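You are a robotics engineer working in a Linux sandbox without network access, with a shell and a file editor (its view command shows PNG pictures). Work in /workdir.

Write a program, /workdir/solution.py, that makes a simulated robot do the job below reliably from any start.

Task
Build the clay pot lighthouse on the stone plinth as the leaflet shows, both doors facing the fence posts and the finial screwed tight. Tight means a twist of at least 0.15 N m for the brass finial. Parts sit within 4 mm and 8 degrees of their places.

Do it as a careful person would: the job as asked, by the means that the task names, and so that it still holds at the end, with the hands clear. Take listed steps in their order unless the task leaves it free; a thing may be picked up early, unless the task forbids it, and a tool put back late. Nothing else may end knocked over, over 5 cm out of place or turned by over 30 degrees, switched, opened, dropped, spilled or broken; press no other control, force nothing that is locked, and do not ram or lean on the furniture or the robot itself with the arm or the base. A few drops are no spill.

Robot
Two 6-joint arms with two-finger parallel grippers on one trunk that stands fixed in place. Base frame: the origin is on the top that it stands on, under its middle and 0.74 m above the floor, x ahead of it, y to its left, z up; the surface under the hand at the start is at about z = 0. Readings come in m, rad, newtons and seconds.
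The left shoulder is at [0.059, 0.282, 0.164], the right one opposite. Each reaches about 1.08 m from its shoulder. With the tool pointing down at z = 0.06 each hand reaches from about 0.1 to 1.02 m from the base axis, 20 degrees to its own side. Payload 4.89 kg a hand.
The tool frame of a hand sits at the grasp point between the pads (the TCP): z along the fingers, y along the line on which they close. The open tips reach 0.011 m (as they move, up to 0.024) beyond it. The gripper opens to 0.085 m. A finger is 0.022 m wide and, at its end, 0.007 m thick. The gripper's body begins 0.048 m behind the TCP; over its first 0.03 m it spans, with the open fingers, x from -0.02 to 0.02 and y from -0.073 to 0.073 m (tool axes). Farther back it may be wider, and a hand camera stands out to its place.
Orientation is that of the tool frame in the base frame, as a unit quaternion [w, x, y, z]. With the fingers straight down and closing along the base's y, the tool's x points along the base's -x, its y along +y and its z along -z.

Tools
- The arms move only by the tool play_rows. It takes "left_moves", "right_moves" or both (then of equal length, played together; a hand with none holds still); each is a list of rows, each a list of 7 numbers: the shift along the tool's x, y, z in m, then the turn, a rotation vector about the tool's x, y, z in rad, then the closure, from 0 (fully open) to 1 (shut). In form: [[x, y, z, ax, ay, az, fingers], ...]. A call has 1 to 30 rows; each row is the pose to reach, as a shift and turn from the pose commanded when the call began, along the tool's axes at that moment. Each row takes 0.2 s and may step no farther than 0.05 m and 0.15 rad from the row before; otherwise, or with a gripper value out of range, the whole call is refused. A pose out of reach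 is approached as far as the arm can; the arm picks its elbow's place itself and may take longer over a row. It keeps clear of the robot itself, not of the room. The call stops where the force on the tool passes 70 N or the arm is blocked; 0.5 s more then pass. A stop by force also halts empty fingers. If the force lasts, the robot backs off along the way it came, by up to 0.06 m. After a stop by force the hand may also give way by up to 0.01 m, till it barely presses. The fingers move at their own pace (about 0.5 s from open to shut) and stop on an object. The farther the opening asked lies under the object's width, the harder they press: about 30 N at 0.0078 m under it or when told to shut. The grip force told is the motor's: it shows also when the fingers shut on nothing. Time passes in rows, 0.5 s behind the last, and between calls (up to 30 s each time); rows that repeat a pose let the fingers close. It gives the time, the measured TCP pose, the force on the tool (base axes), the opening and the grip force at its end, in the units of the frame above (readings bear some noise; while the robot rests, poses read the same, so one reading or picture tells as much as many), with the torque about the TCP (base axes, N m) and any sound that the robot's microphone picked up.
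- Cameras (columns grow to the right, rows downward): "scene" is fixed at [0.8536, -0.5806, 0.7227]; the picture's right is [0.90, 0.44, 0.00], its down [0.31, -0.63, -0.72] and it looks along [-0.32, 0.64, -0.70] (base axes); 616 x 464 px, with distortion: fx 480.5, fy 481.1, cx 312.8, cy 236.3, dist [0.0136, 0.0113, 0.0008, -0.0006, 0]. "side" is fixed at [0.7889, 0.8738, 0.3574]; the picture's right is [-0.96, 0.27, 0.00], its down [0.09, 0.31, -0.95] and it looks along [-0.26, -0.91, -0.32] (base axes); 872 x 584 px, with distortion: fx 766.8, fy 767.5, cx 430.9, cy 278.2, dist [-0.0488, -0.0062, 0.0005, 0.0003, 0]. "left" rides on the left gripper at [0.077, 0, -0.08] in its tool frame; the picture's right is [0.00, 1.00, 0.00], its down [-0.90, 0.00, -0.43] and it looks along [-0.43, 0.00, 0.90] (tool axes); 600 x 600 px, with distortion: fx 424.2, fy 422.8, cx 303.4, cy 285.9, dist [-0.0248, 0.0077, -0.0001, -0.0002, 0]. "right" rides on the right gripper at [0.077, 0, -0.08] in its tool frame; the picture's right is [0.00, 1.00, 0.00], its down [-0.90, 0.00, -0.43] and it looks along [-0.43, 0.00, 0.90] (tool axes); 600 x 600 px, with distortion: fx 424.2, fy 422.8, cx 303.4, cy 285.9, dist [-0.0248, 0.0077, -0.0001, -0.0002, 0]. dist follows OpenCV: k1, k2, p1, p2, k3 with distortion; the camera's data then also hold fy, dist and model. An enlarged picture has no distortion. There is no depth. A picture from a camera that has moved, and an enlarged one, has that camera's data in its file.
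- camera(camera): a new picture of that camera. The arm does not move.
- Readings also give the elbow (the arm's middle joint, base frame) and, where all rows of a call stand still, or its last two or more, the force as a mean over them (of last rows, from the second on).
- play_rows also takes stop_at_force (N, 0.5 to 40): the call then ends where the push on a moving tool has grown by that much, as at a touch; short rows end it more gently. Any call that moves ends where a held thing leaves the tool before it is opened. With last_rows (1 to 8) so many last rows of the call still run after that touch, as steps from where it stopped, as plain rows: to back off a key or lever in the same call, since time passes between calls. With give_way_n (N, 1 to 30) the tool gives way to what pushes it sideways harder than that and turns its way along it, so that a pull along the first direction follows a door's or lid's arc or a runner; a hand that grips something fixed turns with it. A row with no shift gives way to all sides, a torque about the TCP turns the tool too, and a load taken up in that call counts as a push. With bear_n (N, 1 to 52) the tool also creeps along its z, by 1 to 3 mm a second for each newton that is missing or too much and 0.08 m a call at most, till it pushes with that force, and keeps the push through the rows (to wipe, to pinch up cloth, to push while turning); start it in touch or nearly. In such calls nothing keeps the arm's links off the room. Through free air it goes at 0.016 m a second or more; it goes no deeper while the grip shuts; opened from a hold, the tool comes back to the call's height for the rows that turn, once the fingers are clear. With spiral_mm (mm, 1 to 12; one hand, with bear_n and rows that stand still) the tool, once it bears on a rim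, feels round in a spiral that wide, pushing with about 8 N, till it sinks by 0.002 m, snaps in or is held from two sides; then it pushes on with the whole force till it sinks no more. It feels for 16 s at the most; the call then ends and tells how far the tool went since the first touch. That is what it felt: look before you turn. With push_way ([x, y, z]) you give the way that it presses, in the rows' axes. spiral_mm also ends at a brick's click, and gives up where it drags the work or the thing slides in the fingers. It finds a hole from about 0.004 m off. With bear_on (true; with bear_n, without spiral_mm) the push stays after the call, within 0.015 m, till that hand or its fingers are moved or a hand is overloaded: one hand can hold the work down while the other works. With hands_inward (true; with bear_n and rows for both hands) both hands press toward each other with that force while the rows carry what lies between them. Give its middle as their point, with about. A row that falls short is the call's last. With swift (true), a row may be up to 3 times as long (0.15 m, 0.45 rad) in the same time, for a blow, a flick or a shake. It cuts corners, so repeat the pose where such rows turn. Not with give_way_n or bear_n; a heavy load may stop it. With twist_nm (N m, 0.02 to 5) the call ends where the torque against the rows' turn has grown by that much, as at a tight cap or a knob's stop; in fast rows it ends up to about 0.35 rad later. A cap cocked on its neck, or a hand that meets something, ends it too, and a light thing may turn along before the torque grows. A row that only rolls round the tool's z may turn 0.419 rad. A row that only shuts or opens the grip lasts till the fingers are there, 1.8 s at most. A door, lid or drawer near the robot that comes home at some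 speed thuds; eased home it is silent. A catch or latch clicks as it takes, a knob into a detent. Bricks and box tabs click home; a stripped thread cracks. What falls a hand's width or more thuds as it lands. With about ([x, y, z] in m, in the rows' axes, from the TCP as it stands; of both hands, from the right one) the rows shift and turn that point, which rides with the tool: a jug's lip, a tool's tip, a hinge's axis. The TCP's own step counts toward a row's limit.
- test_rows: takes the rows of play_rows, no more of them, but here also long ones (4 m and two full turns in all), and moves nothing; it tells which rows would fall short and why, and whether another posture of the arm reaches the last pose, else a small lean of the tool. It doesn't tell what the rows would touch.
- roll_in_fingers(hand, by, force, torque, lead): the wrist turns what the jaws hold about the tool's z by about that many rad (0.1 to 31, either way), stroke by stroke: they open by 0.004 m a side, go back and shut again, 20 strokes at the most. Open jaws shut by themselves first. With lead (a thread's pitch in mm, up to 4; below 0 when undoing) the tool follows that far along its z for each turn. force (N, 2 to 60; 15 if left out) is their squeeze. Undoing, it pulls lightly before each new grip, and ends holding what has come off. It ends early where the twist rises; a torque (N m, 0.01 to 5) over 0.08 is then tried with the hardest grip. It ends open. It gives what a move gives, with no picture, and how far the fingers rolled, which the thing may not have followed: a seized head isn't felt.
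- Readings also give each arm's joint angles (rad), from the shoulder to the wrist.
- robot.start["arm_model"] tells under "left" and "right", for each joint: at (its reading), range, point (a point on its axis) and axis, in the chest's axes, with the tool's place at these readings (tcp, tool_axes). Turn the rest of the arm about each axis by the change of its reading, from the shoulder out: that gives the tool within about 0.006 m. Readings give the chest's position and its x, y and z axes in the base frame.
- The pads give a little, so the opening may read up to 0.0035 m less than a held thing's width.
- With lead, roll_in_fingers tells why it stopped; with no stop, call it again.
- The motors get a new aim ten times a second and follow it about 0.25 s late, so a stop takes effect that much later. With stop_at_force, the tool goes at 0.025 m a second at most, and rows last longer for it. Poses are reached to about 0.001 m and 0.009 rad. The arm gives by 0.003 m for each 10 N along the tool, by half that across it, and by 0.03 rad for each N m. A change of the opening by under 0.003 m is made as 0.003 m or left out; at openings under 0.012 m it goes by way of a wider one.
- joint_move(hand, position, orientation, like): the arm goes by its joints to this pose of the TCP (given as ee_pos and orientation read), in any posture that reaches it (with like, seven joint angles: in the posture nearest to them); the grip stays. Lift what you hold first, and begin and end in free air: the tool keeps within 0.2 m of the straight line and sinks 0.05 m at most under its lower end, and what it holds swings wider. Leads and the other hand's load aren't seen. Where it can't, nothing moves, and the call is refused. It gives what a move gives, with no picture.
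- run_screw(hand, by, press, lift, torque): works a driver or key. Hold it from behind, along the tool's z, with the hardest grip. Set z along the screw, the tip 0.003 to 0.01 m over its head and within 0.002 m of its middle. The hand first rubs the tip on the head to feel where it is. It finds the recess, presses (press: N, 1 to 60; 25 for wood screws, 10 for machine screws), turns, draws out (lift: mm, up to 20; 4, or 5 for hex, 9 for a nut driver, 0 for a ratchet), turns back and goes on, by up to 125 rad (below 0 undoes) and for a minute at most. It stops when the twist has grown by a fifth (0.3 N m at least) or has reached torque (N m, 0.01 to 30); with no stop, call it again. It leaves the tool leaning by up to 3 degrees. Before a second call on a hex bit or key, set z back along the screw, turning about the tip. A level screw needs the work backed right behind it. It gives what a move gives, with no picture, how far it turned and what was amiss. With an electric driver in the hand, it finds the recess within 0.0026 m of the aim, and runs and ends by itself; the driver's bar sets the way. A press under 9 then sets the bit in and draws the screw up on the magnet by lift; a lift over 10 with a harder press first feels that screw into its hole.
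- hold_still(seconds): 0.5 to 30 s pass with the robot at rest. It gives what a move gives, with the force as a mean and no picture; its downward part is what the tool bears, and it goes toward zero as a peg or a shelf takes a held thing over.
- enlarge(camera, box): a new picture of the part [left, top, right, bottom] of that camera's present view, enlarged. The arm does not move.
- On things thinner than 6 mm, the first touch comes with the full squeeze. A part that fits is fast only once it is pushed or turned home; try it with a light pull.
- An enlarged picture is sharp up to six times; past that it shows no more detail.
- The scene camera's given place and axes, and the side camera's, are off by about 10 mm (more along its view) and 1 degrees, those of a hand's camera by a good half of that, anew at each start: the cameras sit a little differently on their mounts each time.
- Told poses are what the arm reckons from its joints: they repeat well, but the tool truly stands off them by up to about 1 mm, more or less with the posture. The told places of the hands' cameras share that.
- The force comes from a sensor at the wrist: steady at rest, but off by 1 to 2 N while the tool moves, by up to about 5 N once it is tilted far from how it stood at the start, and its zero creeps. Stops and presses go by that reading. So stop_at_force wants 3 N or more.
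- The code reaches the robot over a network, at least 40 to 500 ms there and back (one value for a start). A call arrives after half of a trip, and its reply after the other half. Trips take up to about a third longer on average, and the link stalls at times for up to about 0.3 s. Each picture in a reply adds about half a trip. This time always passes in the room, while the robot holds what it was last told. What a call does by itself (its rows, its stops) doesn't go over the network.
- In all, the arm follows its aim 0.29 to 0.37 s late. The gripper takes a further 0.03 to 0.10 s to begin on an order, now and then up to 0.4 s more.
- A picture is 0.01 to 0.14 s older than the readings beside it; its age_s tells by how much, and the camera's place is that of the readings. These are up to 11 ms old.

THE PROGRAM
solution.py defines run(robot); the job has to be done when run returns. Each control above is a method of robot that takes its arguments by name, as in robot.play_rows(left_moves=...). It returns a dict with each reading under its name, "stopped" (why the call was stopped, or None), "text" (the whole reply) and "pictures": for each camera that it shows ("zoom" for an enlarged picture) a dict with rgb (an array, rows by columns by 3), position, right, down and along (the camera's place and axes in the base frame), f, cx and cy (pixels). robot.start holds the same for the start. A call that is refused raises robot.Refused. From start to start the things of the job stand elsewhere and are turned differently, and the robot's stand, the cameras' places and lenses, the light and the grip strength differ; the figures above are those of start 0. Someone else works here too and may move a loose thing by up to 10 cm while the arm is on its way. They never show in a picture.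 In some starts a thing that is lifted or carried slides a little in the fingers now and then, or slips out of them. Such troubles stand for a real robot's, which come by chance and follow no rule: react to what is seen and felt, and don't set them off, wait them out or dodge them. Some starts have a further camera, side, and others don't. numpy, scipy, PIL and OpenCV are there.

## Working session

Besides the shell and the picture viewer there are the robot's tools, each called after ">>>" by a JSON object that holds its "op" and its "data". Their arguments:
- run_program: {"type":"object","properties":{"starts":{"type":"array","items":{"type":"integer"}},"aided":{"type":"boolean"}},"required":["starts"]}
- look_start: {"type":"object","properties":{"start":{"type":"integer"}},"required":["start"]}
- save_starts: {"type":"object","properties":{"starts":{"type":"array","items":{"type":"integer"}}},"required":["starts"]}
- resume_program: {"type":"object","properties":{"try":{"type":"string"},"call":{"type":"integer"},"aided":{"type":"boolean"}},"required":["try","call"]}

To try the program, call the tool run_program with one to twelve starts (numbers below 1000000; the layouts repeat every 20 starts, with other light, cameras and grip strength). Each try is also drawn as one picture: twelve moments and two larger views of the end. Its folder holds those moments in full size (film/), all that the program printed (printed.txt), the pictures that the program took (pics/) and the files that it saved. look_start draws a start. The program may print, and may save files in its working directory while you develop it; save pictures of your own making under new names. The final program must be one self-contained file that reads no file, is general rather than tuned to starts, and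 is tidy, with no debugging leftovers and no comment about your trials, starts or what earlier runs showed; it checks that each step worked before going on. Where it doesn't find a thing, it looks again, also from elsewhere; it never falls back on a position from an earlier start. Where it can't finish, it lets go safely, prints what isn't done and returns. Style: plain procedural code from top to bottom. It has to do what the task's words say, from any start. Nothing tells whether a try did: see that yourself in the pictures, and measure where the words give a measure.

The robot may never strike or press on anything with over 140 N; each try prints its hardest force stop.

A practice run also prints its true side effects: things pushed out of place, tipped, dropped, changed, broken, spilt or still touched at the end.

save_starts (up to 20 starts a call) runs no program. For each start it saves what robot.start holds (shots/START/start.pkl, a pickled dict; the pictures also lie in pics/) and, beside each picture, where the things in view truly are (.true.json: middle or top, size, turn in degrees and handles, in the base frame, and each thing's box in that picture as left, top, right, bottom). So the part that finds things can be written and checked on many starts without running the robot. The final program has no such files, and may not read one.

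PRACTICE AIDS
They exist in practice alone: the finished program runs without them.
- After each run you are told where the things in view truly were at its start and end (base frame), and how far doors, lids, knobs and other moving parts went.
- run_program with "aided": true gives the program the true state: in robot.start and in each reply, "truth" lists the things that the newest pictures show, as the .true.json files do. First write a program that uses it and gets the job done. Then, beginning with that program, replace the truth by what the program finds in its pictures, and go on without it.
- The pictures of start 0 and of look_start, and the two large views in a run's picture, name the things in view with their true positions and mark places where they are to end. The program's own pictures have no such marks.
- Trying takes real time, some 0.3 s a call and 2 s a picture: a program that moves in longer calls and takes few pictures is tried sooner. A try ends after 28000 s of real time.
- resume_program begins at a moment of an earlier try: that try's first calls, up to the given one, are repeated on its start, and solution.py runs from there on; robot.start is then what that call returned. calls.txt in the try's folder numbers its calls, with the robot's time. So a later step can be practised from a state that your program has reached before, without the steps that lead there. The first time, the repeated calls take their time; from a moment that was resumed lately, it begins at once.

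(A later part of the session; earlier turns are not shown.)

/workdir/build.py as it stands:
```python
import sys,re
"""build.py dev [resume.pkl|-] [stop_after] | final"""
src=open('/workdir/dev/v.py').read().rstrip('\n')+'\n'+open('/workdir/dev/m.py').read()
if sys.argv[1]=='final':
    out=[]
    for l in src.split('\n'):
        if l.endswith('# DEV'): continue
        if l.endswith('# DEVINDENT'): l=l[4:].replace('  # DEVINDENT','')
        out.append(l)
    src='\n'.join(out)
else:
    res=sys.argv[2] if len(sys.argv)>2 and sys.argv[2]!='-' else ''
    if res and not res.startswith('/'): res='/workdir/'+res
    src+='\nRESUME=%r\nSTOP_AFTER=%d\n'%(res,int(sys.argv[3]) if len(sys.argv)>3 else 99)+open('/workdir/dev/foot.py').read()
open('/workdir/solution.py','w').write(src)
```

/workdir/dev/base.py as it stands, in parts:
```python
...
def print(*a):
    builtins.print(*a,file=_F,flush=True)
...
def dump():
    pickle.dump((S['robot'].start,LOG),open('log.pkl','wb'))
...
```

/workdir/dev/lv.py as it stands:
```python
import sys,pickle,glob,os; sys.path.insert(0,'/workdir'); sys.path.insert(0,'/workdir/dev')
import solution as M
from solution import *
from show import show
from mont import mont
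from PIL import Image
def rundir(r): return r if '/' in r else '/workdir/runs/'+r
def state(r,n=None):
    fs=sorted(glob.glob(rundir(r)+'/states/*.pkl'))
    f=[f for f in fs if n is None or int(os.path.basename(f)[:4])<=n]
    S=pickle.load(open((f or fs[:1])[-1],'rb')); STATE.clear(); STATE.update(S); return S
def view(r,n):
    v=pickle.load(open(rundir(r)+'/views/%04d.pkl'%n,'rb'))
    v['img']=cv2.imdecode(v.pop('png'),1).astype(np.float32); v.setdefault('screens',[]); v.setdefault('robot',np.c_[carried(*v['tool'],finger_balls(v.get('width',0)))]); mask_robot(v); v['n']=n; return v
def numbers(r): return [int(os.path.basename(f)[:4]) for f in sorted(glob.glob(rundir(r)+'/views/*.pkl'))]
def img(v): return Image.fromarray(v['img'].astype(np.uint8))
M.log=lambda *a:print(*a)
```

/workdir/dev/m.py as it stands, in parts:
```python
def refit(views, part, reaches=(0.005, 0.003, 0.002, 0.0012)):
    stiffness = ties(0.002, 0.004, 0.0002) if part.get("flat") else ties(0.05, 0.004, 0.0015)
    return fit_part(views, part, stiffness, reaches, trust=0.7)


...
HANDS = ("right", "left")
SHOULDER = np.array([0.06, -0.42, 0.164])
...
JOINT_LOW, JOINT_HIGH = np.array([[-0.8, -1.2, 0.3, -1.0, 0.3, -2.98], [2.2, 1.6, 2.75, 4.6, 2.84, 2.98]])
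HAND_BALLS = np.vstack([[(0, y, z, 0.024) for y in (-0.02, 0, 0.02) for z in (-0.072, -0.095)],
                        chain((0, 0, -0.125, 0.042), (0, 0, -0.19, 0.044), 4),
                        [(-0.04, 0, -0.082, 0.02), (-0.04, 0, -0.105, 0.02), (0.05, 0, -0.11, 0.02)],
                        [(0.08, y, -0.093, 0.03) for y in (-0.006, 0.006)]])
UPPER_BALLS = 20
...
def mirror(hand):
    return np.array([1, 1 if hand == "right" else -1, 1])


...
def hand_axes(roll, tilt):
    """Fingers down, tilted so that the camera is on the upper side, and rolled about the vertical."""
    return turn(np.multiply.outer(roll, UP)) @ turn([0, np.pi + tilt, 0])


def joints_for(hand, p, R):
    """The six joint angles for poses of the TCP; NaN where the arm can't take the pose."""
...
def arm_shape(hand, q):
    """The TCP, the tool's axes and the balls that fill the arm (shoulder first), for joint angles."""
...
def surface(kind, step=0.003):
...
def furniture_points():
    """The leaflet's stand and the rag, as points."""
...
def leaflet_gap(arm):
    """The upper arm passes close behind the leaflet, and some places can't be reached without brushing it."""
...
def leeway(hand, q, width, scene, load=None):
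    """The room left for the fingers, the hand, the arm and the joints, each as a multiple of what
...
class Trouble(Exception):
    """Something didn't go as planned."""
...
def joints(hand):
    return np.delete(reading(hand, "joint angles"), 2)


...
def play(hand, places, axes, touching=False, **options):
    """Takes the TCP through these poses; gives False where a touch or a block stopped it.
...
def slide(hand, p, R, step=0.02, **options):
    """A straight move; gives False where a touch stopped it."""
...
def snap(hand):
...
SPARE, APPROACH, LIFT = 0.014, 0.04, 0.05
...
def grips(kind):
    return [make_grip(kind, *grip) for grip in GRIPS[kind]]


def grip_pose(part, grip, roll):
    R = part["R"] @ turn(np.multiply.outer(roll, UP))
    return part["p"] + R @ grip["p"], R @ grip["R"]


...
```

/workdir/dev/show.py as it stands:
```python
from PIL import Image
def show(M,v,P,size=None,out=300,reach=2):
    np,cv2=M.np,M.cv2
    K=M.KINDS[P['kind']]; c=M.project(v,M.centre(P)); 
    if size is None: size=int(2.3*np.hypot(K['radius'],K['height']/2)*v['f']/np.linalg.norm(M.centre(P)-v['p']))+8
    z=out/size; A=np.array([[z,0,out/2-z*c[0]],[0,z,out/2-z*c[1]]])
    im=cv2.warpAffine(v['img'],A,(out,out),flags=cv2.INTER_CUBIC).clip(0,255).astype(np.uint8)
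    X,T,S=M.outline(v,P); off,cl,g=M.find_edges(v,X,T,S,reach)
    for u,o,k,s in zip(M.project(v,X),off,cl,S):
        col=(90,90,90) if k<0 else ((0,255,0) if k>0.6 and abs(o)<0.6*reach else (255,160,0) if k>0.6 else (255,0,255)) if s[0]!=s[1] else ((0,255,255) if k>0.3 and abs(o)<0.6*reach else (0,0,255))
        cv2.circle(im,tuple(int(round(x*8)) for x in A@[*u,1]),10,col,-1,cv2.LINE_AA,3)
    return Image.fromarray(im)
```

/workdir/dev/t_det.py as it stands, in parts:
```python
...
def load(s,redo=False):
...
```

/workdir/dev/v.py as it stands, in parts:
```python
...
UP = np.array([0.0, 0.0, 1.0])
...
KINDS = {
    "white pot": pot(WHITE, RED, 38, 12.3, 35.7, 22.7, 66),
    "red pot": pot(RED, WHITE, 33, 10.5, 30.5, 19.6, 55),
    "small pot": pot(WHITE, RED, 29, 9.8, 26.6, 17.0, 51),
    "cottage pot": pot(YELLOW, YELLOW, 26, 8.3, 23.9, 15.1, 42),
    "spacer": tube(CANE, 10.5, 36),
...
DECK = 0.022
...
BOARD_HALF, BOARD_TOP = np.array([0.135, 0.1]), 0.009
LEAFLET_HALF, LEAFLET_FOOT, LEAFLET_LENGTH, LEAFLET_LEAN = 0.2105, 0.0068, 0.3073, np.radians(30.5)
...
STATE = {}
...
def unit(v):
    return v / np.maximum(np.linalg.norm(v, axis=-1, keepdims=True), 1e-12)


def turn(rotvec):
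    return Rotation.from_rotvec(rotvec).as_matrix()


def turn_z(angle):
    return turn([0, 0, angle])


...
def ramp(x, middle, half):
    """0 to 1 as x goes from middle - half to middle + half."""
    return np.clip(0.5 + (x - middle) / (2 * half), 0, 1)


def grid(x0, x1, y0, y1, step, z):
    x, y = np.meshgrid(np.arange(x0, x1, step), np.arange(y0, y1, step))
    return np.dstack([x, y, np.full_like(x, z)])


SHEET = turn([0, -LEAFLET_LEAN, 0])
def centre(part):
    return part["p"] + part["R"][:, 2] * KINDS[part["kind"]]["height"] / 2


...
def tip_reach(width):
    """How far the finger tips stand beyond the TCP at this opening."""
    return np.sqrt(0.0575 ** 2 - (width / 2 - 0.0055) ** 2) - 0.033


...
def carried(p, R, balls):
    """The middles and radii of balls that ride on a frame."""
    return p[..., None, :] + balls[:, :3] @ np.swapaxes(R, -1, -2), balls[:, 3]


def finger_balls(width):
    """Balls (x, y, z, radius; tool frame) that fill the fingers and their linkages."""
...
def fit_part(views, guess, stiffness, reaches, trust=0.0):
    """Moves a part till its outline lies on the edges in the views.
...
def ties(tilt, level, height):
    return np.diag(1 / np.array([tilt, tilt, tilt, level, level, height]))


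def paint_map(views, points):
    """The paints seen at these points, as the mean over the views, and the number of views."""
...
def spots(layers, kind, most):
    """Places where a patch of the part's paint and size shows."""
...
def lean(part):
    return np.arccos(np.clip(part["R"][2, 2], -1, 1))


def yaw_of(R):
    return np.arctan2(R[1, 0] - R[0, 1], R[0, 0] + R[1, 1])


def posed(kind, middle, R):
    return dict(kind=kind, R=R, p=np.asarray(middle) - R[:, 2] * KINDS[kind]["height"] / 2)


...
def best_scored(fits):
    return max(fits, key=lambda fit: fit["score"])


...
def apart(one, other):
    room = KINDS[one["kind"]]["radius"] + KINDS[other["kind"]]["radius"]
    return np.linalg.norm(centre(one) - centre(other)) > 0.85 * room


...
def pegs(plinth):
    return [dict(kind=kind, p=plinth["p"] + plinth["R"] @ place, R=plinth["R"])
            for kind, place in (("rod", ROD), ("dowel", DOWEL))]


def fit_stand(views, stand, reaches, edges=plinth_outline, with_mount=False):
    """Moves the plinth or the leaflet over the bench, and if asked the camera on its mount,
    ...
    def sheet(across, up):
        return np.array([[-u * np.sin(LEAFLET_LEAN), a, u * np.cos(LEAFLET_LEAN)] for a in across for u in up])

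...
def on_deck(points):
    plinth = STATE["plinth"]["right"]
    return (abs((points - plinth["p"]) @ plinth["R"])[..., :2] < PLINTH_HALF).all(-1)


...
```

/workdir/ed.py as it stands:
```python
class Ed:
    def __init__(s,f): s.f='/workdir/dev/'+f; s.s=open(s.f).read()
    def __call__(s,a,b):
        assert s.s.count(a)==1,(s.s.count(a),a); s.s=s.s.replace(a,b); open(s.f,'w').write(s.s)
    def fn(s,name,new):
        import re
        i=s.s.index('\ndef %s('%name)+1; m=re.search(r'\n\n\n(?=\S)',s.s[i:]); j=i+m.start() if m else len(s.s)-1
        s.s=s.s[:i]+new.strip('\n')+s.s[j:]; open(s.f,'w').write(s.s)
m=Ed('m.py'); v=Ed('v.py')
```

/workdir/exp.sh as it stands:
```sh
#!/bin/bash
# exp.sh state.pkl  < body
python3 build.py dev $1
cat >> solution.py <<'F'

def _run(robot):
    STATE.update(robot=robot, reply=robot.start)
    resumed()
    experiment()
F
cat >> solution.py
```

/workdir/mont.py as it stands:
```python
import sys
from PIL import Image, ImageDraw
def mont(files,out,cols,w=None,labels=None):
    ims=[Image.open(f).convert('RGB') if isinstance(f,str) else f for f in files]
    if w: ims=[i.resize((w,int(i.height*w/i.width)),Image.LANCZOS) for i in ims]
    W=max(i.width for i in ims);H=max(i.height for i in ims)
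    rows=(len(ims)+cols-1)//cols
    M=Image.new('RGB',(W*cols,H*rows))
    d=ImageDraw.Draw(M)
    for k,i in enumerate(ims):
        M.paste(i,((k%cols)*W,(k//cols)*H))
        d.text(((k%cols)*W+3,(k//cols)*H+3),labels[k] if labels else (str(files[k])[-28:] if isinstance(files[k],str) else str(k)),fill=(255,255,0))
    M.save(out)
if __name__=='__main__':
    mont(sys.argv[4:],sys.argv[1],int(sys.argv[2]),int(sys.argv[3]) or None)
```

```bash
cd /workdir; ls runs/019_start48/states | head -3; ./exp.sh runs/019_start48/states/0043_step.pkl <<'E'
def experiment():
    np.set_printoptions(precision=1, suppress=True)
    L = dict(p=np.array([0.321, 0.0323, 0]), R=turn_z(np.radians(-3.2)))
    def watch(tag):
        nonlocal L
        L = fit_stand([snap("right")], L, (8, 5, 3, 2, 2), leaflet_outline)
        print(tag, joints("left")[:2].round(3).tolist(), L["p"][:2] * 1000, "%.2f %.2f" % (np.degrees(yaw_of(L["R"])), L["score"]))
    def to(swing, lift):
        bend = 1.35 - lift
        q1 = np.array([swing, lift, bend, lift + bend, np.pi / 2, 0])
        q0 = joints("left")
        q = np.linspace(q0, q1, 2 + int(abs(q1 - q0).max() / 0.04))[1:]
        play("left", *arm_shape("left", q)[:2])
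        watch("at")
    STATE["busy"] = "left"
    watch("start")
    for s, l in ((0, -0.6), (-0.4, -0.6), (-0.6, -0.6), (-0.73, -0.6), (-0.73, -0.3), (-0.73, -0.1), (-0.73, 0.1), (-0.73, -0.6), (-0.95, -0.6), (-1.2, -0.6),
                 (-0.45, -0.6), (-0.45, 0.0), (-0.45, 0.2), (-0.45, 0.4), (-0.45, -0.3), (0.2, -0.3), (0.2, 0.6), (0.2, 0.7), (0.2, 0.76), (0.2, 0.82), (0.2, 0.3)):
        to(s, l)
E
```

```text
0043_step.pkl
0049_step.pkl
0058_step.pkl
```

>>> {"op": "resume_program", "data": {"try": "019_start48", "call": 43}}

```text
start 48: the program ran to its end; ended at 165 s after 45 calls; force stops 0; side effects: none; picture: runs/020_start48/film.png
truly, at the start (base frame, m): stone plinth middle [0.473, 0.061, 0.112], turned 75.0 degrees; white tower pot middle [0.338, -0.305, 0.038], turned 35.0 degrees; cane spacer middle [0.665, -0.011, 0.018], turned -103.0 degrees; red tower pot middle [0.655, 0.125, 0.028], turned -177.0 degrees; cane spacer middle [0.676, -0.053, 0.018], turned 137.0 degrees; small tower pot middle [0.534, -0.13, 0.035], turned -69.0 degrees; gallery saucer middle [0.406, 0.279, 0.016], turned 39.0 degrees; lantern bead middle [0.48, 0.305, 0.022], turned 90.0 degrees; lantern roof middle [0.466, 0.428, 0.008], turned -96.0 degrees; cottage pot middle [0.654, -0.215, 0.025], turned -42.0 degrees; cottage roof middle [0.558, 0.293, 0.021], turned -153.0 degrees; fence post middle [0.302, 0.413, 0.022], turned -125.0 degrees; fence post middle [0.591, 0.373, 0.031], turned 157.0 degrees; fence post middle [0.39, 0.425, 0.007], turned 174.0 degrees; fence post middle [0.294, 0.348, 0.022], turned -170.0 degrees; brass finial middle [0.48, 0.365, 0.021], turned 90.0 degrees
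truly, at the end (base frame, m): stone plinth middle [0.473, 0.061, 0.112], turned 75.0 degrees; white tower pot middle [0.338, -0.305, 0.038], turned 35.0 degrees; cane spacer middle [0.665, -0.011, 0.018], turned -103.0 degrees; red tower pot middle [0.655, 0.125, 0.028], turned -177.0 degrees; cane spacer middle [0.676, -0.053, 0.018], turned 137.0 degrees; small tower pot middle [0.534, -0.13, 0.035], turned -69.0 degrees; gallery saucer middle [0.406, 0.279, 0.016], turned 39.0 degrees; lantern bead middle [0.48, 0.305, 0.022], turned 90.0 degrees; lantern roof middle [0.466, 0.428, 0.008], turned -96.0 degrees; cottage pot middle [0.654, -0.215, 0.025], turned -42.0 degrees; cottage roof middle [0.558, 0.293, 0.021], turned -153.0 degrees; fence post middle [0.302, 0.413, 0.022], turned -125.0 degrees; fence post middle [0.591, 0.373, 0.031], turned 157.0 degrees; fence post middle [0.39, 0.425, 0.007], turned 174.0 degrees; fence post middle [0.294, 0.348, 0.022], turned -170.0 degrees; brass finial middle [0.48, 0.365, 0.021], turned 90.0 degrees
start [-0.023, -0.459] [320.9  31.4] -3.34 0.61
at [0.0, -0.602] [320.9  29.8] -3.36 0.62
at [-0.4, -0.6] [320.8  28.9] -3.36 0.65
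at [-0.606, -0.602] [320.8  29. ] -3.36 0.64
at [-0.728, -0.599] [320.8  29. ] -3.36 0.65
at [-0.728, -0.297] [322.3  28.7] -3.77 0.65
at [-0.73, -0.103] [323.5  27.2] -4.09 0.64
at [-0.731, 0.098] [323.6  28.2] -4.11 0.64
at [-0.728, -0.6] [323.7  28.5] -4.11 0.64
at [-0.949, -0.599] [323.7  28.9] -4.11 0.64
at [-1.203, -0.597] [323.7  28.3] -4.11 0.64
at [-0.447, -0.597] [323.7  28.3] -4.11 0.64
at [-0.449, 0.003] [323.7  29.2] -4.11 0.64
at [-0.45, 0.199] [323.7  28.1] -4.12 0.64
at [-0.45, 0.4] [323.7  28.4] -4.11 0.64
at [-0.452, -0.304] [323.7  28.2] -4.12 0.64
at [0.202, -0.295] [323.8  29.7] -4.11 0.64
at [0.201, 0.599] [323.7  29.3] -4.11 0.63
at [0.199, 0.7] [323.7  28.8] -4.10 0.64
at [0.201, 0.759] [324.   27.6] -3.97 0.62
at [0.201, 0.819] [325.9  27.5] -4.07 0.64
at [0.201, 0.298] [328.2  24.3] -4.14 0.63
```

```bash
cd /workdir; cat > /tmp/g3.py <<'E'
from dev.lv import *
np.set_printoptions(precision=0,suppress=True,linewidth=200)
D=[(-0.728,-0.599,320.8,32.3,-3.36,0),(-0.728,-0.297,322.3,32,-3.77,1),(-0.73,-0.103,323.5,31.7,-4.09,1),(-0.731,0.098,323.6,31.7,-4.11,0),(-0.949,-0.6,323.7,31.7,-4.11,0),(-1.2,-0.6,323.7,31.7,-4.11,0),(-0.449,0,323.7,31.7,-4.11,0),(-0.449,0.2,323.7,31.7,-4.11,0),(-0.449,0.4,323.7,31.7,-4.11,0),(0.2,0.7,323.7,31.7,-4.11,0),(0.2,0.759,324,31.7,-3.97,1),(0.2,0.819,326,31,-4.07,1),
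(-0.31,0.13,333.9+1.8,87.9-.8,3.2-0.45,1),(-0.38,-0.2,294+14.5,112.1-3.5,-3.6-2.1,1),(-0.19,0.44,324.6,108,-3.9,0),(-0.29,0.42,343.6,99.4,-2.2,0),(-0.06,0.41,294+14.5,112.1-3.5,-3.6-2.1,0),(-0.63,0.6,333.9+23.6,87.9-18,3.2-7,1)]
for swing,lift,x,y,yaw,c in D:
    out=np.array([np.cos(swing),np.sin(swing),0]); side=np.cross(UP,out); upper=np.sin(lift)*out+np.cos(lift)*UP; fw=np.cross(side,upper)
    F=np.c_[fw,side,upper]
    P=lambda a,u:((np.array([x,y,0])/1000+turn_z(np.radians(yaw))@SHEET@[0,a,u])*[1,-1,1]-SHOULDER)@F*1000
    top=np.array([P(a,LEAFLET_LENGTH) for a in np.linspace(0,LEAFLET_HALF,200)]); r=np.hypot(top[:,0],top[:,1]-138)
    print(swing,lift,'contact' if c else '       ','corner',P(LEAFLET_HALF,LEAFLET_LENGTH),'edge-50',P(LEAFLET_HALF,LEAFLET_LENGTH-.05),'top nearest',top[r.argmin()],'r %.0f'%r.min())
E
python3 /tmp/g3.py
```

```text
-0.728 -0.599         corner [ 37. 204.  97.] edge-50 [ 27. 222.  51.] top nearest [ 37. 204.  97.] r 75
-0.728 -0.297 contact corner [  9. 205. 103.] edge-50 [ 13. 223.  56.] top nearest [  9. 205. 103.] r 68
-0.73 -0.103 contact corner [ -9. 207. 102.] edge-50 [  4. 225.  58.] top nearest [ -9. 207. 102.] r 69
-0.731 0.098         corner [-30. 207.  98.] edge-50 [ -8. 225.  57.] top nearest [-30. 207.  98.] r 75
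-0.949 -0.6         corner [  4. 198. 119.] edge-50 [ -9. 219.  76.] top nearest [  4. 198. 119.] r 60
-1.2 -0.6         corner [-35. 175. 146.] edge-50 [-53. 200. 106.] top nearest [-35. 175. 146.] r 51
-0.449 0         corner [ 38. 204. 101.] edge-50 [ 60. 217.  58.] top nearest [ 38. 204. 101.] r 76
-0.449 0.2         corner [ 18. 204. 106.] edge-50 [ 48. 217.  69.] top nearest [ 18. 204. 106.] r 68
-0.449 0.4         corner [ -4. 204. 108.] edge-50 [ 33. 217.  77.] top nearest [ -4. 204. 108.] r 66
0.2 0.7         corner [ 53. 139. 176.] edge-50 [100. 136. 160.] top nearest [ 53. 139. 176.] r 53
0.2 0.759 contact corner [ 42. 140. 179.] edge-50 [ 90. 136. 165.] top nearest [ 42. 140. 179.] r 42
0.2 0.819 contact corner [ 33. 140. 183.] edge-50 [ 82. 136. 172.] top nearest [ 33. 140. 183.] r 33
-0.31 0.13 contact corner [ 51. 157. 108.] edge-50 [ 81. 164.  69.] top nearest [ 51. 157. 108.] r 55
-0.38 -0.2 contact corner [ 93. 123.  84.] edge-50 [106. 134.  37.] top nearest [ 67. 172.  89.] r 75
-0.19 0.44         corner [ 51. 113. 135.] edge-50 [ 92. 119. 107.] top nearest [ 43. 148. 131.] r 44
-0.29 0.42         corner [ 51. 139. 133.] edge-50 [ 90. 147. 103.] top nearest [ 46. 153. 131.] r 48
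-0.06 0.41         corner [ 60.  93. 136.] edge-50 [100.  97. 106.] top nearest [ 52. 145. 132.] r 52
-0.63 0.6 contact corner [-16. 197. 111.] edge-50 [ 24. 213.  87.] top nearest [-16. 197. 111.] r 61
```

```bash
cd /workdir; python3 - <<'E'
from ed import *
v("from scipy.optimize import least_squares\n","from scipy.interpolate import RegularGridInterpolator\nfrom scipy.optimize import least_squares\n")
m("""    limbs = [(SHOULDER + 0.07 * side, SHOULDER + 0.16 * side, 0.06, 4),
             (SHOULDER + 0.138 * side, elbow + 0.138 * side, 0.051, UPPER_BALLS - 4),""","""    root = SHOULDER + 0.138 * side
    limbs = [(root - 0.07 * side, root + 0.02 * side, 0.06, 3), (root + 0.06 * upper, root, 0.081, 1),
             (root + 0.1 * upper, root + 0.4 * upper, 0.045, UPPER_BALLS - 4),""")
m.fn("leaflet_gap",'''
def leaflet_gaps(hand):
    """How near the upper arm comes to the leaflet on leaning forward, by its swing and lift."""
    swings, lifts = (np.arange(low - 0.1, high + 0.12, 0.02) for low, high in zip(JOINT_LOW[:2], JOINT_HIGH))
    q = np.pad(np.dstack(np.meshgrid(swings, lifts, indexing="ij")), ((0, 0), (0, 0), (0, 4)))
    middles, radii = arm_shape(hand, q)[2]
    local = (middles[..., :UPPER_BALLS, :] - STATE["leaflet"]["p"]) @ STATE["leaflet"]["R"] @ SHEET
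    beyond = local - np.clip(local, [-0.002, -LEAFLET_HALF, 0], [0, LEAFLET_HALF, LEAFLET_LENGTH])
    gaps = (np.linalg.norm(beyond, axis=-1) - radii[:UPPER_BALLS]).min(-1)
    return RegularGridInterpolator((swings, lifts), np.minimum.accumulate(gaps, axis=1))
''')
m("""    room[fits] = np.stack(""","""    leaflet = STATE["leaflet gaps"][hand](q[fits][:, :2]) if "leaflet gaps" in STATE else np.ones(len(p))
    room[fits] = np.stack(""")
m("np.interp(leaflet_gap(arm), [-0.06","np.interp(leaflet, [-0.06")
m("""    STATE.update(plinth=plinths, furniture=furniture_points())
""","""    STATE.update({"plinth": plinths, "furniture": furniture_points(),
                  "leaflet gaps": {hand: leaflet_gaps(hand) for hand in HANDS}})
""")
m("""    sheet = np.vstack([sheet[:, ::-1] * [1, 1, -1] @ SHEET.T, sheet[sheet[:, 0] > -0.16]])""","""    sheet = np.vstack([sheet[:, ::-1] * [1, 1, -1] @ SHEET.T, sheet[sheet[:, 0] > -0.2]])""")
E
python3 build.py dev
cat >> dev/lv.py <<'E'
LAYOUTS={int(r.split('start')[1])%20:r[5:] for r in sorted(glob.glob('runs/01[789]_*'))}
def upgrade(r):
    """old state -> new model"""
    f='/tmp/leaf_%s.pkl'%r
    if r<'020':
        if not os.path.exists(f):
            ns=numbers(r); pickle.dump(fit_stand([view(r,n) for n in ns[:6]+ns[10:16]],STATE['leaflet'],(14,10,7,5,3,2),leaflet_outline),open(f,'wb'))
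        STATE['leaflet']=pickle.load(open(f,'rb'))
    STATE['furniture']=furniture_points(); STATE['leaflet gaps']={h:leaflet_gaps(h) for h in HANDS}
E
cat > /tmp/best.py <<'E'
from dev.lv import *
import re
np.set_printoptions(precision=0,suppress=True,linewidth=200)
for k,r in sorted(LAYOUTS.items()):
    S=state(r,0); upgrade(r); first=int(os.path.basename(sorted(glob.glob('runs/%s/states/*'%r))[0])[:4])
    g=[[1],[1]]
    for l in open('runs/%s/moves.txt'%r):
        w=l.split()
        if w[2]=='play_rows':
            q=np.array(eval(re.findall(r'\[[^\]]*\]',l)[3]))[:2]
            g[int(w[0])>first].append(STATE['leaflet gaps'][w[3]](q)[0])
    out=[]
    for part in STATE['loose']:
        if not part['flat']: continue
        best=(-1,)
        for hand in HANDS:
            for grip in grips(part['kind']):
                rolls=np.arange(72)*np.pi/36
                p,R=grip_pose(part,grip,rolls); q=joints_for(hand,p,R)
                ok=(leeway(hand,q,grip['width']+SPARE,cKDTree(STATE['furniture']))[:,:4]>0).all(1)
                if ok.any():
                    gap=STATE['leaflet gaps'][hand](q[ok][:,:2]); best=max(best,(gap.max(),hand,grip['tilt']))
        if best[0]<0.008: out.append('%s %s %.0f %s'%(part['kind'],part['p'][:2]*1000,best[0]*1000,best[1:]))
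    print(k,r,'survey gap %.0f, later %.0f'%(min(g[0])*1000,min(g[1])*1000),out)
E
python3 /tmp/best.py
```

```text
0 019_start20 survey gap 22, later -3 []
1 019_start21 survey gap 40, later 18 []
2 018_start22 survey gap 25, later 6 []
3 017_start3 survey gap 43, later 13 []
4 019_start44 survey gap 46, later 19 []
5 018_start25 survey gap 64, later 17 []
6 018_start26 survey gap 41, later 9 []
7 019_start47 survey gap 12, later -40 ["cottage roof [698. 294.] 3 ('left', 35)", "post [549. 575.] -18 ('left', 40)", "post [567. 500.] -2 ('left', 40)"]
8 019_start48 survey gap 26, later -5 []
9 018_start29 survey gap 63, later 14 []
10 017_start10 survey gap -5, later -24 ["post [481. 494.] -4 ('left', -50)", "post [565. 473.] 1 ('right', 60)"]
11 018_start31 survey gap 34, later 18 []
12 018_start32 survey gap 25, later 4 []
13 019_start33 survey gap 29, later 5 []
14 019_start34 survey gap 48, later 16 []
15 019_start35 survey gap 24, later -8 ["cottage roof [477. 561.] -9 ('left', 35)", "lantern roof [560. 525.] -2 ('left', 35)"]
16 019_start36 survey gap 38, later 5 []
17 019_start37 survey gap 16, later -5 []
18 019_start38 survey gap 37, later 3 ["cottage roof [533. 565.] 3 ('left', 35)"]
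19 019_start59 survey gap 25, later -42 []
```

```bash
cd /workdir; cat > /tmp/g4.py <<'E'
from dev.lv import *
import re
np.set_printoptions(precision=0,suppress=True,linewidth=200)
for r in sorted(glob.glob('runs/01[789]_*')):
    r=r[5:]; S=state(r,0); upgrade(r); L=STATE['leaflet']
    pts=L['p']+np.array([[0,a,u] for a in np.linspace(-LEAFLET_HALF,LEAFLET_HALF,141) for u in np.linspace(0.1,LEAFLET_LENGTH,70)])@SHEET.T@L['R'].T
    rows=[]
    for l in open('runs/%s/moves.txt'%r):
        w=l.split()
        if w[2]=='play_rows':
            q=np.array(eval(re.findall(r'\[[^\]]*\]',l)[3]))[:2]; g=STATE['leaflet gaps'][w[3]](q)[0]
            if g<0.003: rows.append((int(w[0]),g,w[3],q))
    lastn=-99
    groups=[]
    for x in rows:
        if x[0]-lastn>6: groups.append([])
        groups[-1].append(x); lastn=x[0]
    for grp in groups:
        n,g,h,(swing,lift)=min(grp,key=lambda x:x[1])
        out=np.array([np.cos(swing),np.sin(swing),0]); side=np.cross(UP,out); upper=np.sin(lift)*out+np.cos(lift)*UP; fw=np.cross(side,upper)
        P=(pts*mirror(h)-SHOULDER-0.138*side)@np.c_[fw,side,upper]*1000
        k=np.linalg.norm(P-[0,0,60],axis=1).argmin()
        print(r,n,h,'gap %.0f'%(g*1000),swing,lift,P[k],'radial %.0f'%np.hypot(*P[k,:2]))
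E
python3 /tmp/g4.py
```

```text
017_start10 35 left gap -5 -0.119 0.084 [ 62.  11. 106.] radial 63
017_start10 191 left gap -0 -0.016 0.251 [ 58.   6. 119.] radial 58
017_start10 219 left gap -5 -0.143 0.038 [ 64.  12. 103.] radial 65
017_start10 243 left gap -20 -0.379 -0.199 [54. 24. 81.] radial 59
017_start10 265 left gap -24 -0.3 0.059 [46. 18. 93.] radial 49
017_start10 384 left gap 0 0.14 0.501 [ 48.  -7. 138.] radial 49
017_start10 409 left gap -12 -0.101 0.29 [ 48.  10. 112.] radial 49
017_start10 447 left gap -13 -0.061 0.41 [ 43.   7. 117.] radial 43
017_start7 296 left gap -14 -0.314 0.131 [ 50.  20. 103.] radial 54
017_start7 348 left gap 3 0.199 0.644 [ 45. -25. 160.] radial 51
017_start7 391 left gap -11 -0.367 -0.056 [60. 23. 92.] radial 65
017_start7 420 left gap -40 -0.616 0.531 [-8. 41. 70.] radial 42
017_start7 450 left gap -40 -0.585 0.438 [-1. 39. 77.] radial 39
018_start28 449 left gap -1 -0.389 0.218 [ 28.  65. 101.] radial 71
018_start28 507 left gap -4 -0.712 -0.105 [-5. 73. 86.] radial 74
019_start20 283 left gap -3 -0.293 0.265 [ 41.  46. 110.] radial 62
019_start20 357 left gap 1 -0.246 0.258 [ 48.  42. 114.] radial 64
019_start20 368 left gap -0 -0.213 0.382 [ 42.  40. 120.] radial 57
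019_start35 288 left gap -2 -0.192 0.442 [ 45.  20. 127.] radial 49
019_start35 314 left gap -2 -0.325 0.122 [ 59.  27. 109.] radial 65
019_start35 370 left gap -8 -0.3 0.342 [ 43.  23. 117.] radial 49
019_start37 376 left gap -5 -0.265 0.604 [ 9. 67. 97.] radial 68
019_start37 398 left gap -4 -0.283 0.489 [14. 68. 95.] radial 70
019_start38 335 left gap 3 -0.29 0.415 [ 47.  24. 128.] radial 52
019_start47 320 left gap -13 -0.314 0.129 [ 51.  20. 103.] radial 55
019_start47 423 left gap -10 -0.367 -0.058 [61. 23. 92.] radial 65
019_start47 453 left gap -40 -0.614 0.55 [-8. 41. 71.] radial 42
019_start47 487 left gap -40 -0.639 0.496 [-9. 42. 69.] radial 43
019_start48 265 left gap 2 -0.36 0.129 [ 38.  62. 104.] radial 73
019_start48 481 left gap -5 -0.731 -0.234 [ 1. 72. 87.] radial 72
019_start48 503 left gap 3 -0.234 0.457 [ 30.  55. 118.] radial 62
019_start59 464 left gap -42 0.07 0.92 [ 11.  -3. 164.] radial 12
```

```bash
cd /workdir; python3 - <<'E'
from ed import *
# ---- vision
v('''ORDER = ["white pot"''','''# The angles (degrees) by which parts lean when they have fallen over.
TOPPLED = {kind: (105.5, 180) if "pot" in kind else (90,) for kind in KINDS} | {
    "saucer": (90, 180), "lantern roof": (90, 154, 180), "cottage roof": (90, 146)}
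ORDER = ["white pot"''')
v.fn("rest_poses",'''
def resting(kind, point, angle=0.0, heading=0.0):
    """A part that rests with its centre over a point, and leans by an angle toward a heading."""
    radii, heights = KINDS[kind]["profile"].T
    drop = (radii * np.sin(angle) - (heights - KINDS[kind]["height"] / 2) * np.cos(angle)).max()
    return posed(kind, point + drop * UP, turn_z(heading) @ turn([0, angle, 0]))


def toppled(kind, point):
    """All the ways in which a part may have fallen over at a point."""
    return [resting(kind, point, np.radians(angle), heading) for angle in TOPPLED[kind]
            for heading in (HEADINGS if angle < 180 else HEADINGS[:1])]
''')
v("UP = np.array([0.0, 0.0, 1.0])\n","UP = np.array([0.0, 0.0, 1.0])\nHEADINGS = np.arange(12) * np.pi / 6\n")
v.fn("best_fit",'''
def best_fit(views, kind, point, fallen):
    """The best pose of such a part about this point, standing or else fallen over."""
    wide, narrow = (0.012, 0.008, 0.005), (0.004, 0.003, 0.002, 0.002)
    ground, height = np.r_[point[:2], DECK if on_deck(point) else BOARD_TOP / 2], KINDS[kind]["height"]
    guesses = toppled(kind, ground) if fallen else [resting(kind, ground)]
    if fallen and height > 3 * KINDS[kind]["radius"]:
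        guesses += [dict(guess, p=guess["p"] + 0.3 * height * guess["R"][:, 2]) for guess in guesses]
    tries = [fit_part(views, guess, ties(0.1, 0.01, 0.003), wide) for guess in guesses]
    tries = sorted(tries, key=lambda part: -part["score"])[:3]
    best = best_scored(fit_part(views, part, ties(0.1, 0.01, 0.003), narrow) for part in tries)
    return dict(best, score=best["score"] - 0.1 * fallen)
''')
v.fn("find_parts",'''
def find_parts(views, wanted, known, area):
    """Finds parts of the wanted kinds (a list) within an area, apart from the known ones.

    It tries standing parts first, then fallen ones, and the rag last."""
    layers = []
    for height in (0.008, 0.02, 0.035):
        points = grid(*area, 0.002, height)
        points[on_deck(points), 2] += DECK
        layers.append((height, points, paint_map(views, points)[0]))
    kinds = sorted(set(wanted), key=lambda kind: -KINDS[kind]["radius"])
    places = {kind: [point for point in spots(layers, KINDS[kind], 40) if not under_leaflet(point)]
              for kind in kinds}
    found, doubtful = [], []

    def missing(kind):
        return wanted.count(kind) - sum(part["kind"] == kind for part in found)

    def accept(part, least):
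        if part["score"] > least and missing(part["kind"]) and all(apart(part, other) for other in known + found):
            found.append(part)

    def vacant(point):
        return all(np.hypot(*(point - centre(part))[:2]) > KINDS[part["kind"]]["radius"] + 0.004
                   for part in known + found)

    for on_rag, fallen, kind in itertools.product((False, True), (False, True), kinds):
        points = [point for point in places[kind] if (rag_gap(point) < 0.005) == on_rag]
        for point in itertools.islice(filter(vacant, points), missing(kind) + (5 if fallen or on_rag else 8)):
            if not missing(kind):
                break
            part = best_fit(views, kind, point, fallen)
            if not fallen and 0.48 < part["score"] < 0.8:
                part = best_scored([part, best_fit(views, kind, point, True)])
            if part["views"] > 1:
                accept(part, 0.72)
                doubtful.append(dict(part, score=part["score"] - 0.1 * on_rag))
    for part in sorted(doubtful, key=lambda part: -part["score"]):
        accept(part, 0.52)
    return found
''')
v("import functools\n","import functools\nimport itertools\n")
v.fn("on_furniture",'''
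def under_leaflet(point):
    local = (point - STATE["leaflet"]["p"]) @ STATE["leaflet"]["R"]
    return local[0] < 0 and abs(local[1]) < LEAFLET_HALF


def rag_gap(point):
    return np.hypot(*(STATE["rag"] - point)[:, :2].T).min(initial=1)
''')
m.fn("settle",'''
def settle(views, part):
    """Sets a part that stands on one of its ends flat on the wood or stone under it."""
    kind, middle = KINDS[part["kind"]], centre(part)
    angle, foot = np.pi * (lean(part) > np.pi / 2), middle[2] - kind["height"] / 2
    level = DECK if on_deck(middle) else BOARD_TOP * (foot > BOARD_TOP / 2)
    if abs(lean(part) - angle) < min(0.003 / kind["radius"], 0.25) and abs(level - foot) < 0.005:
        flat = resting(part["kind"], np.r_[middle[:2], level], angle, yaw_of(part["R"]))
        return refit(views, dict(part, **flat, flat=True))
    axis = part["R"][:, 2]
    across = unit(np.cross(axis, UP))
    return dict(part, R=np.c_[np.cross(across, axis), across, axis], flat=False)


def stands(part):
    return part["flat"] and lean(part) < 0.3
''')
# ---- arm and obstacles
m("(root + 0.06 * upper, root, 0.081, 1)","(root + 0.045 * upper, root, 0.084, 1)")
m.fn("furniture_points",'''
def leaflet_points():
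    sheet = grid(-LEAFLET_LENGTH, 0.004, -LEAFLET_HALF, LEAFLET_HALF + 0.004, 0.008, 0.004).reshape(-1, 3)
    sheet = np.vstack([sheet[:, ::-1] * [1, 1, -1] @ SHEET.T, sheet[sheet[:, 0] > -0.2]])
    return STATE["leaflet"]["p"] + sheet @ STATE["leaflet"]["R"].T


def rag_points(wanted):
    """The rag as a dome, but for its hem round a wanted part that lies on it."""
    rag = STATE["rag"]
    spread = ((rag - rag.mean(0)) ** 2).sum(1)
    top = 0.11 * np.sqrt(np.clip(1 - spread / (2 * spread.mean()), 0.03, 1))
    points = np.vstack([np.c_[rag[:, :2], share * top] for share in (0.25, 0.5, 0.75, 1)])
    if wanted and rag_gap(centre(wanted)) < KINDS[wanted["kind"]]["radius"] + 0.004:
        away = points - centre(wanted)
        points = points[np.hypot(away[:, 0], away[:, 1]) > 0.05 + np.maximum(away[:, 2], 0)]
    return points
''')
m.fn("obstacles",'''
def obstacles(wanted=None):
    """All that stands on the bench but a wanted part, as a tree of points."""
    things, points = [part for part in STATE["loose"] + STATE["built"] if part is not wanted], [-UP]
    if STATE["plinth"]:
        things += pegs(STATE["plinth"]["right"])
        points += [leaflet_points()] + ([rag_points(wanted)] if len(STATE["rag"]) else [])
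    points += [part["p"] + surface(part["kind"]) @ part["R"].T for part in things]
    return cKDTree(np.vstack(points), balanced_tree=False, compact_nodes=False)
''')
m('''    """How near the upper arm comes to the leaflet on leaning forward, by its swing and lift."""''','''    """How near the upper arm comes to the leaflet on leaning forward, by its swing and lift.

    A light brush from behind only shifts the stand a little, but the arm must not bear down on it."""''')
m("""    return RegularGridInterpolator(""","""    gaps += 8 * np.minimum(gaps, 0) * ramp(lifts, 0.6, 0.1)
    return RegularGridInterpolator(""")
m("""STATE["leaflet gaps"][hand](q[fits][:, :2]) if "leaflet gaps" in STATE else""","""STATE["leaflet gaps"][hand](q[fits][:, :2]) if STATE["plinth"] else""")
m("1 / np.interp(leaflet, [-0.06, 0, 0.004, 0.015], [25, 6, 1, 0.01])], -1)","1 / np.interp(leaflet, [-0.018, -0.017, 0, 0.004, 0.012], [-1, 40, 5, 1, 0.01])], -1)")
m("""    STATE.update({"plinth": plinths, "furniture": furniture_points(),
                  "leaflet gaps": {hand: leaflet_gaps(hand) for hand in HANDS}})
""","""    STATE.update({"plinth": plinths, "leaflet gaps": {hand: leaflet_gaps(hand) for hand in HANDS}})
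""")
m(", boards=[unknown_bench], furniture=-UP[None])",", boards=[unknown_bench], failed=[])")
m("""        beside_rod = (np.hypot(across[:, 0], across[:, 1]) < 0.18) & (across[:, 2] < 0.25)
""","""        beside_rod = (np.hypot(across[:, 0], across[:, 1]) < 0.18) & (across[:, 2] < 0.25) & (not STATE["built"])
""")
m("""    if rows and not play(hand, *arm_shape(hand, np.vstack(rows))[:2]):
        raise Trouble("the arm was stopped on its way")
""","""    q = np.vstack([legs[0][:1]] + rows)
    if not play(hand, *arm_shape(hand, q[1:])[:2]):
        STATE["failed"] += [STATE["trying"]] * PATIENCE
        slide(hand, *arm_shape(hand, q[max(abs(q - joints(hand)).sum(1).argmin() - 2, 0)])[:2])
        raise Trouble("the arm was stopped on its way")
""")
m("""ROLLS = np.arange(24) * np.pi / 12
""","""ROLLS = np.arange(24) * np.pi / 12
PATIENCE = 6
""")
m("(0.52, 0.31, 0.47, 0)","(0.49, 0.3, 0.47, 0)")
E
python3 build.py dev
sed -i "s/    STATE\['furniture'\]=furniture_points(); STATE/    STATE.setdefault('failed',[]); STATE/" dev/lv.py
cat > /tmp/gs.py <<'E'
from dev.lv import *
np.set_printoptions(precision=1,suppress=True,linewidth=200)
def floor(part,grip,roll):
    p,R=grip_pose(part,grip,roll)
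    f=min((lambda b:(b[0][:,2]-b[1]).min())(carried(p,R,finger_balls(w))) for w in (grip['width'],grip['width']+SPARE))
    b=carried(p,R,HAND_BALLS); h=(b[0][:,2]-b[1]).min()
    return f*1000,h*1000,np.degrees(np.arccos(-R[2,2]))
def overlap(kind,grip,lo,hi):
    z=np.arange(lo,hi,0.1)/1000; loc=(np.c_[0*z,0*z,z]-grip['p'])@grip['R']; tip=tip_reach(grip['width'])
    return ((abs(loc[:,0])<0.0105)&(loc[:,2]<tip-0.001)).sum()*0.1
for kind,belt,leans in (('saucer',13.7,(180,)),('lantern roof',8,(154,180)),('cottage roof',7.9,(146,))):
  for a in leans:
    part=resting(kind,np.zeros(3),np.radians(a)); res=[]
    for tilt in [*range(-130,-79,5),*range(80,131,5)]:
        best=None
        for hold in np.arange(-6,9,1.):
            for past in np.arange(0,12,1.):
                R=hand_axes(0.0,np.radians(tilt)); w=2*KINDS[kind]['radius']
                g=dict(p=(hold*UP+past*R[:,2])/1000-tip_reach(w)*R[:,2],R=R,width=w)
                o=overlap(kind,g,0,belt)
                if o<4: continue
                A=max((floor(part,g,r) for r in (0.,np.pi)),key=lambda x:x[1])
                if A[0]<1 or A[1]<2.5: continue
                for tip in (35,45,55,60,65,70):
                    B=max((floor(resting(kind,np.zeros(3),np.radians(tip)),g,r) for r in (0.,np.pi)),key=lambda x:x[1])
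                    if B[0]>1 and B[1]>2.5:
                        c=(-tip,min(o,7),min(past,5),min(A[1],B[1]),hold,past,np.array(A),np.array(B))
                        if best is None or c[:4]>best[:4]: best=c
                        break
        if best: print(kind,a,'tilt',tilt,'tip',-best[0],'overlap %.1f'%best[1],'hold,past',best[4:6],best[6],best[7])
E
python3 /tmp/gs.py
```

```text
saucer 180 tilt -120 tip 70 overlap 7.0 hold,past (np.float64(1.0), np.float64(5.0)) [ 1.5  6.7 60. ] [15.3  4.2 50. ]
saucer 180 tilt -115 tip 70 overlap 6.6 hold,past (np.float64(-5.0), np.float64(6.0)) [ 6.9  3.1 65. ] [12.9 13.1 45. ]
lantern roof 154 tilt -120 tip 70 overlap 7.0 hold,past (np.float64(8.0), np.float64(3.0)) [ 1.6 50.9 34. ] [13.2  3.4 50. ]
lantern roof 154 tilt -115 tip 65 overlap 7.0 hold,past (np.float64(8.0), np.float64(3.0)) [ 1.  42.9 39. ] [13.1  3.4 50. ]
lantern roof 154 tilt -110 tip 60 overlap 7.0 hold,past (np.float64(7.0), np.float64(3.0)) [ 1.4 35.3 44. ] [12.4  2.6 50. ]
lantern roof 154 tilt -105 tip 55 overlap 7.0 hold,past (np.float64(7.0), np.float64(2.0)) [ 1.6 27.1 49. ] [12.5  2.8 50. ]
lantern roof 154 tilt -100 tip 55 overlap 7.0 hold,past (np.float64(5.0), np.float64(5.0)) [ 1.1 18.  54. ] [ 9.8 11.5 45. ]
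lantern roof 154 tilt -95 tip 55 overlap 7.0 hold,past (np.float64(-3.0), np.float64(5.0)) [ 8. 16. 59.] [ 5.6 18.6 40. ]
lantern roof 154 tilt -90 tip 45 overlap 7.0 hold,past (np.float64(-1.0), np.float64(5.0)) [ 6.   4.9 64. ] [ 3.9  5.6 45. ]
lantern roof 154 tilt 105 tip 45 overlap 6.9 hold,past (np.float64(-4.0), np.float64(4.0)) [10.2  2.7 49. ] [ 1.4  7.6 60. ]
lantern roof 154 tilt 110 tip 45 overlap 7.0 hold,past (np.float64(5.0), np.float64(5.0)) [ 1.8  5.8 44. ] [ 7.   4.1 65. ]
lantern roof 154 tilt 115 tip 55 overlap 7.0 hold,past (np.float64(6.0), np.float64(5.0)) [ 1.3 16.5 39. ] [ 9.5 15.7 60. ]
lantern roof 154 tilt 120 tip 55 overlap 7.0 hold,past (np.float64(6.0), np.float64(5.0)) [ 1.7 27.8 34. ] [ 9.3  6.4 65. ]
lantern roof 154 tilt 125 tip 60 overlap 7.0 hold,past (np.float64(7.0), np.float64(5.0)) [ 1.3 37.9 29. ] [10.3  7.4 65. ]
lantern roof 154 tilt 130 tip 65 overlap 7.0 hold,past (np.float64(7.0), np.float64(5.0)) [ 1.8 48.4 24. ] [10.6  7.7 65. ]
lantern roof 180 tilt -120 tip 70 overlap 7.0 hold,past (np.float64(5.0), np.float64(2.0)) [ 1.3  7.5 60. ] [12.8  3.  50. ]
lantern roof 180 tilt -115 tip 70 overlap 7.0 hold,past (np.float64(-4.0), np.float64(6.0)) [ 8.2  5.3 65. ] [ 7.4  9.1 45. ]
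cottage roof 146 tilt -120 tip 70 overlap 7.0 hold,past (np.float64(8.0), np.float64(5.0)) [ 4.9 64.4 26. ] [14.5  4.2 50. ]
cottage roof 146 tilt -115 tip 65 overlap 7.0 hold,past (np.float64(8.0), np.float64(5.0)) [ 4.4 57.3 31. ] [14.3  4.1 50. ]
cottage roof 146 tilt -110 tip 60 overlap 7.0 hold,past (np.float64(8.0), np.float64(5.0)) [ 3.9 49.6 36. ] [14.   3.7 50. ]
cottage roof 146 tilt -105 tip 55 overlap 7.0 hold,past (np.float64(8.0), np.float64(5.0)) [ 3.5 41.5 41. ] [13.5  3.2 50. ]
cottage roof 146 tilt -100 tip 55 overlap 7.0 hold,past (np.float64(8.0), np.float64(5.0)) [ 3.1 33.1 46. ] [13.8 15.  45. ]
cottage roof 146 tilt -95 tip 45 overlap 7.0 hold,past (np.float64(8.0), np.float64(3.0)) [ 4.  25.6 51. ] [13.2  2.9 50. ]
cottage roof 146 tilt -90 tip 45 overlap 7.0 hold,past (np.float64(8.0), np.float64(5.0)) [ 2.5 15.4 56. ] [12.2 13.4 45. ]
cottage roof 146 tilt -85 tip 45 overlap 7.0 hold,past (np.float64(-3.0), np.float64(5.0)) [11.3 15.3 61. ] [ 4.8 17.2 40. ]
cottage roof 146 tilt -80 tip 35 overlap 7.0 hold,past (np.float64(-1.0), np.float64(5.0)) [ 9.5  4.4 66. ] [ 2.6  3.7 45. ]
cottage roof 146 tilt 95 tip 45 overlap 5.6 hold,past (np.float64(-5.0), np.float64(2.0)) [15.4  2.8 51. ] [ 4.6 27.9 50. ]
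cottage roof 146 tilt 100 tip 35 overlap 7.0 hold,past (np.float64(6.0), np.float64(5.0)) [ 4.8  3.6 46. ] [ 7.2  3.9 65. ]
cottage roof 146 tilt 105 tip 45 overlap 7.0 hold,past (np.float64(6.0), np.float64(5.0)) [ 5.1 15.3 41. ] [ 9.9 15.7 60. ]
cottage roof 146 tilt 110 tip 45 overlap 7.0 hold,past (np.float64(8.0), np.float64(5.0)) [ 3.9 25.  36. ] [11.1  7.9 65. ]
cottage roof 146 tilt 115 tip 55 overlap 7.0 hold,past (np.float64(8.0), np.float64(5.0)) [ 4.4 36.1 31. ] [12.9 18.7 60. ]
cottage roof 146 tilt 120 tip 55 overlap 7.0 hold,past (np.float64(8.0), np.float64(5.0)) [ 4.9 46.8 26. ] [12.7  9.5 65. ]
cottage roof 146 tilt 125 tip 60 overlap 7.0 hold,past (np.float64(8.0), np.float64(5.0)) [ 5.4 57.  21. ] [13.2 10.  65. ]
cottage roof 146 tilt 130 tip 65 overlap 7.0 hold,past (np.float64(8.0), np.float64(5.0)) [ 5.9 66.6 16. ] [13.6 10.3 65. ]/tmp/gs.py:7: RuntimeWarning: invalid value encountered in arccos
  return f*1000,h*1000,np.degrees(np.arccos(-R[2,2]))
```

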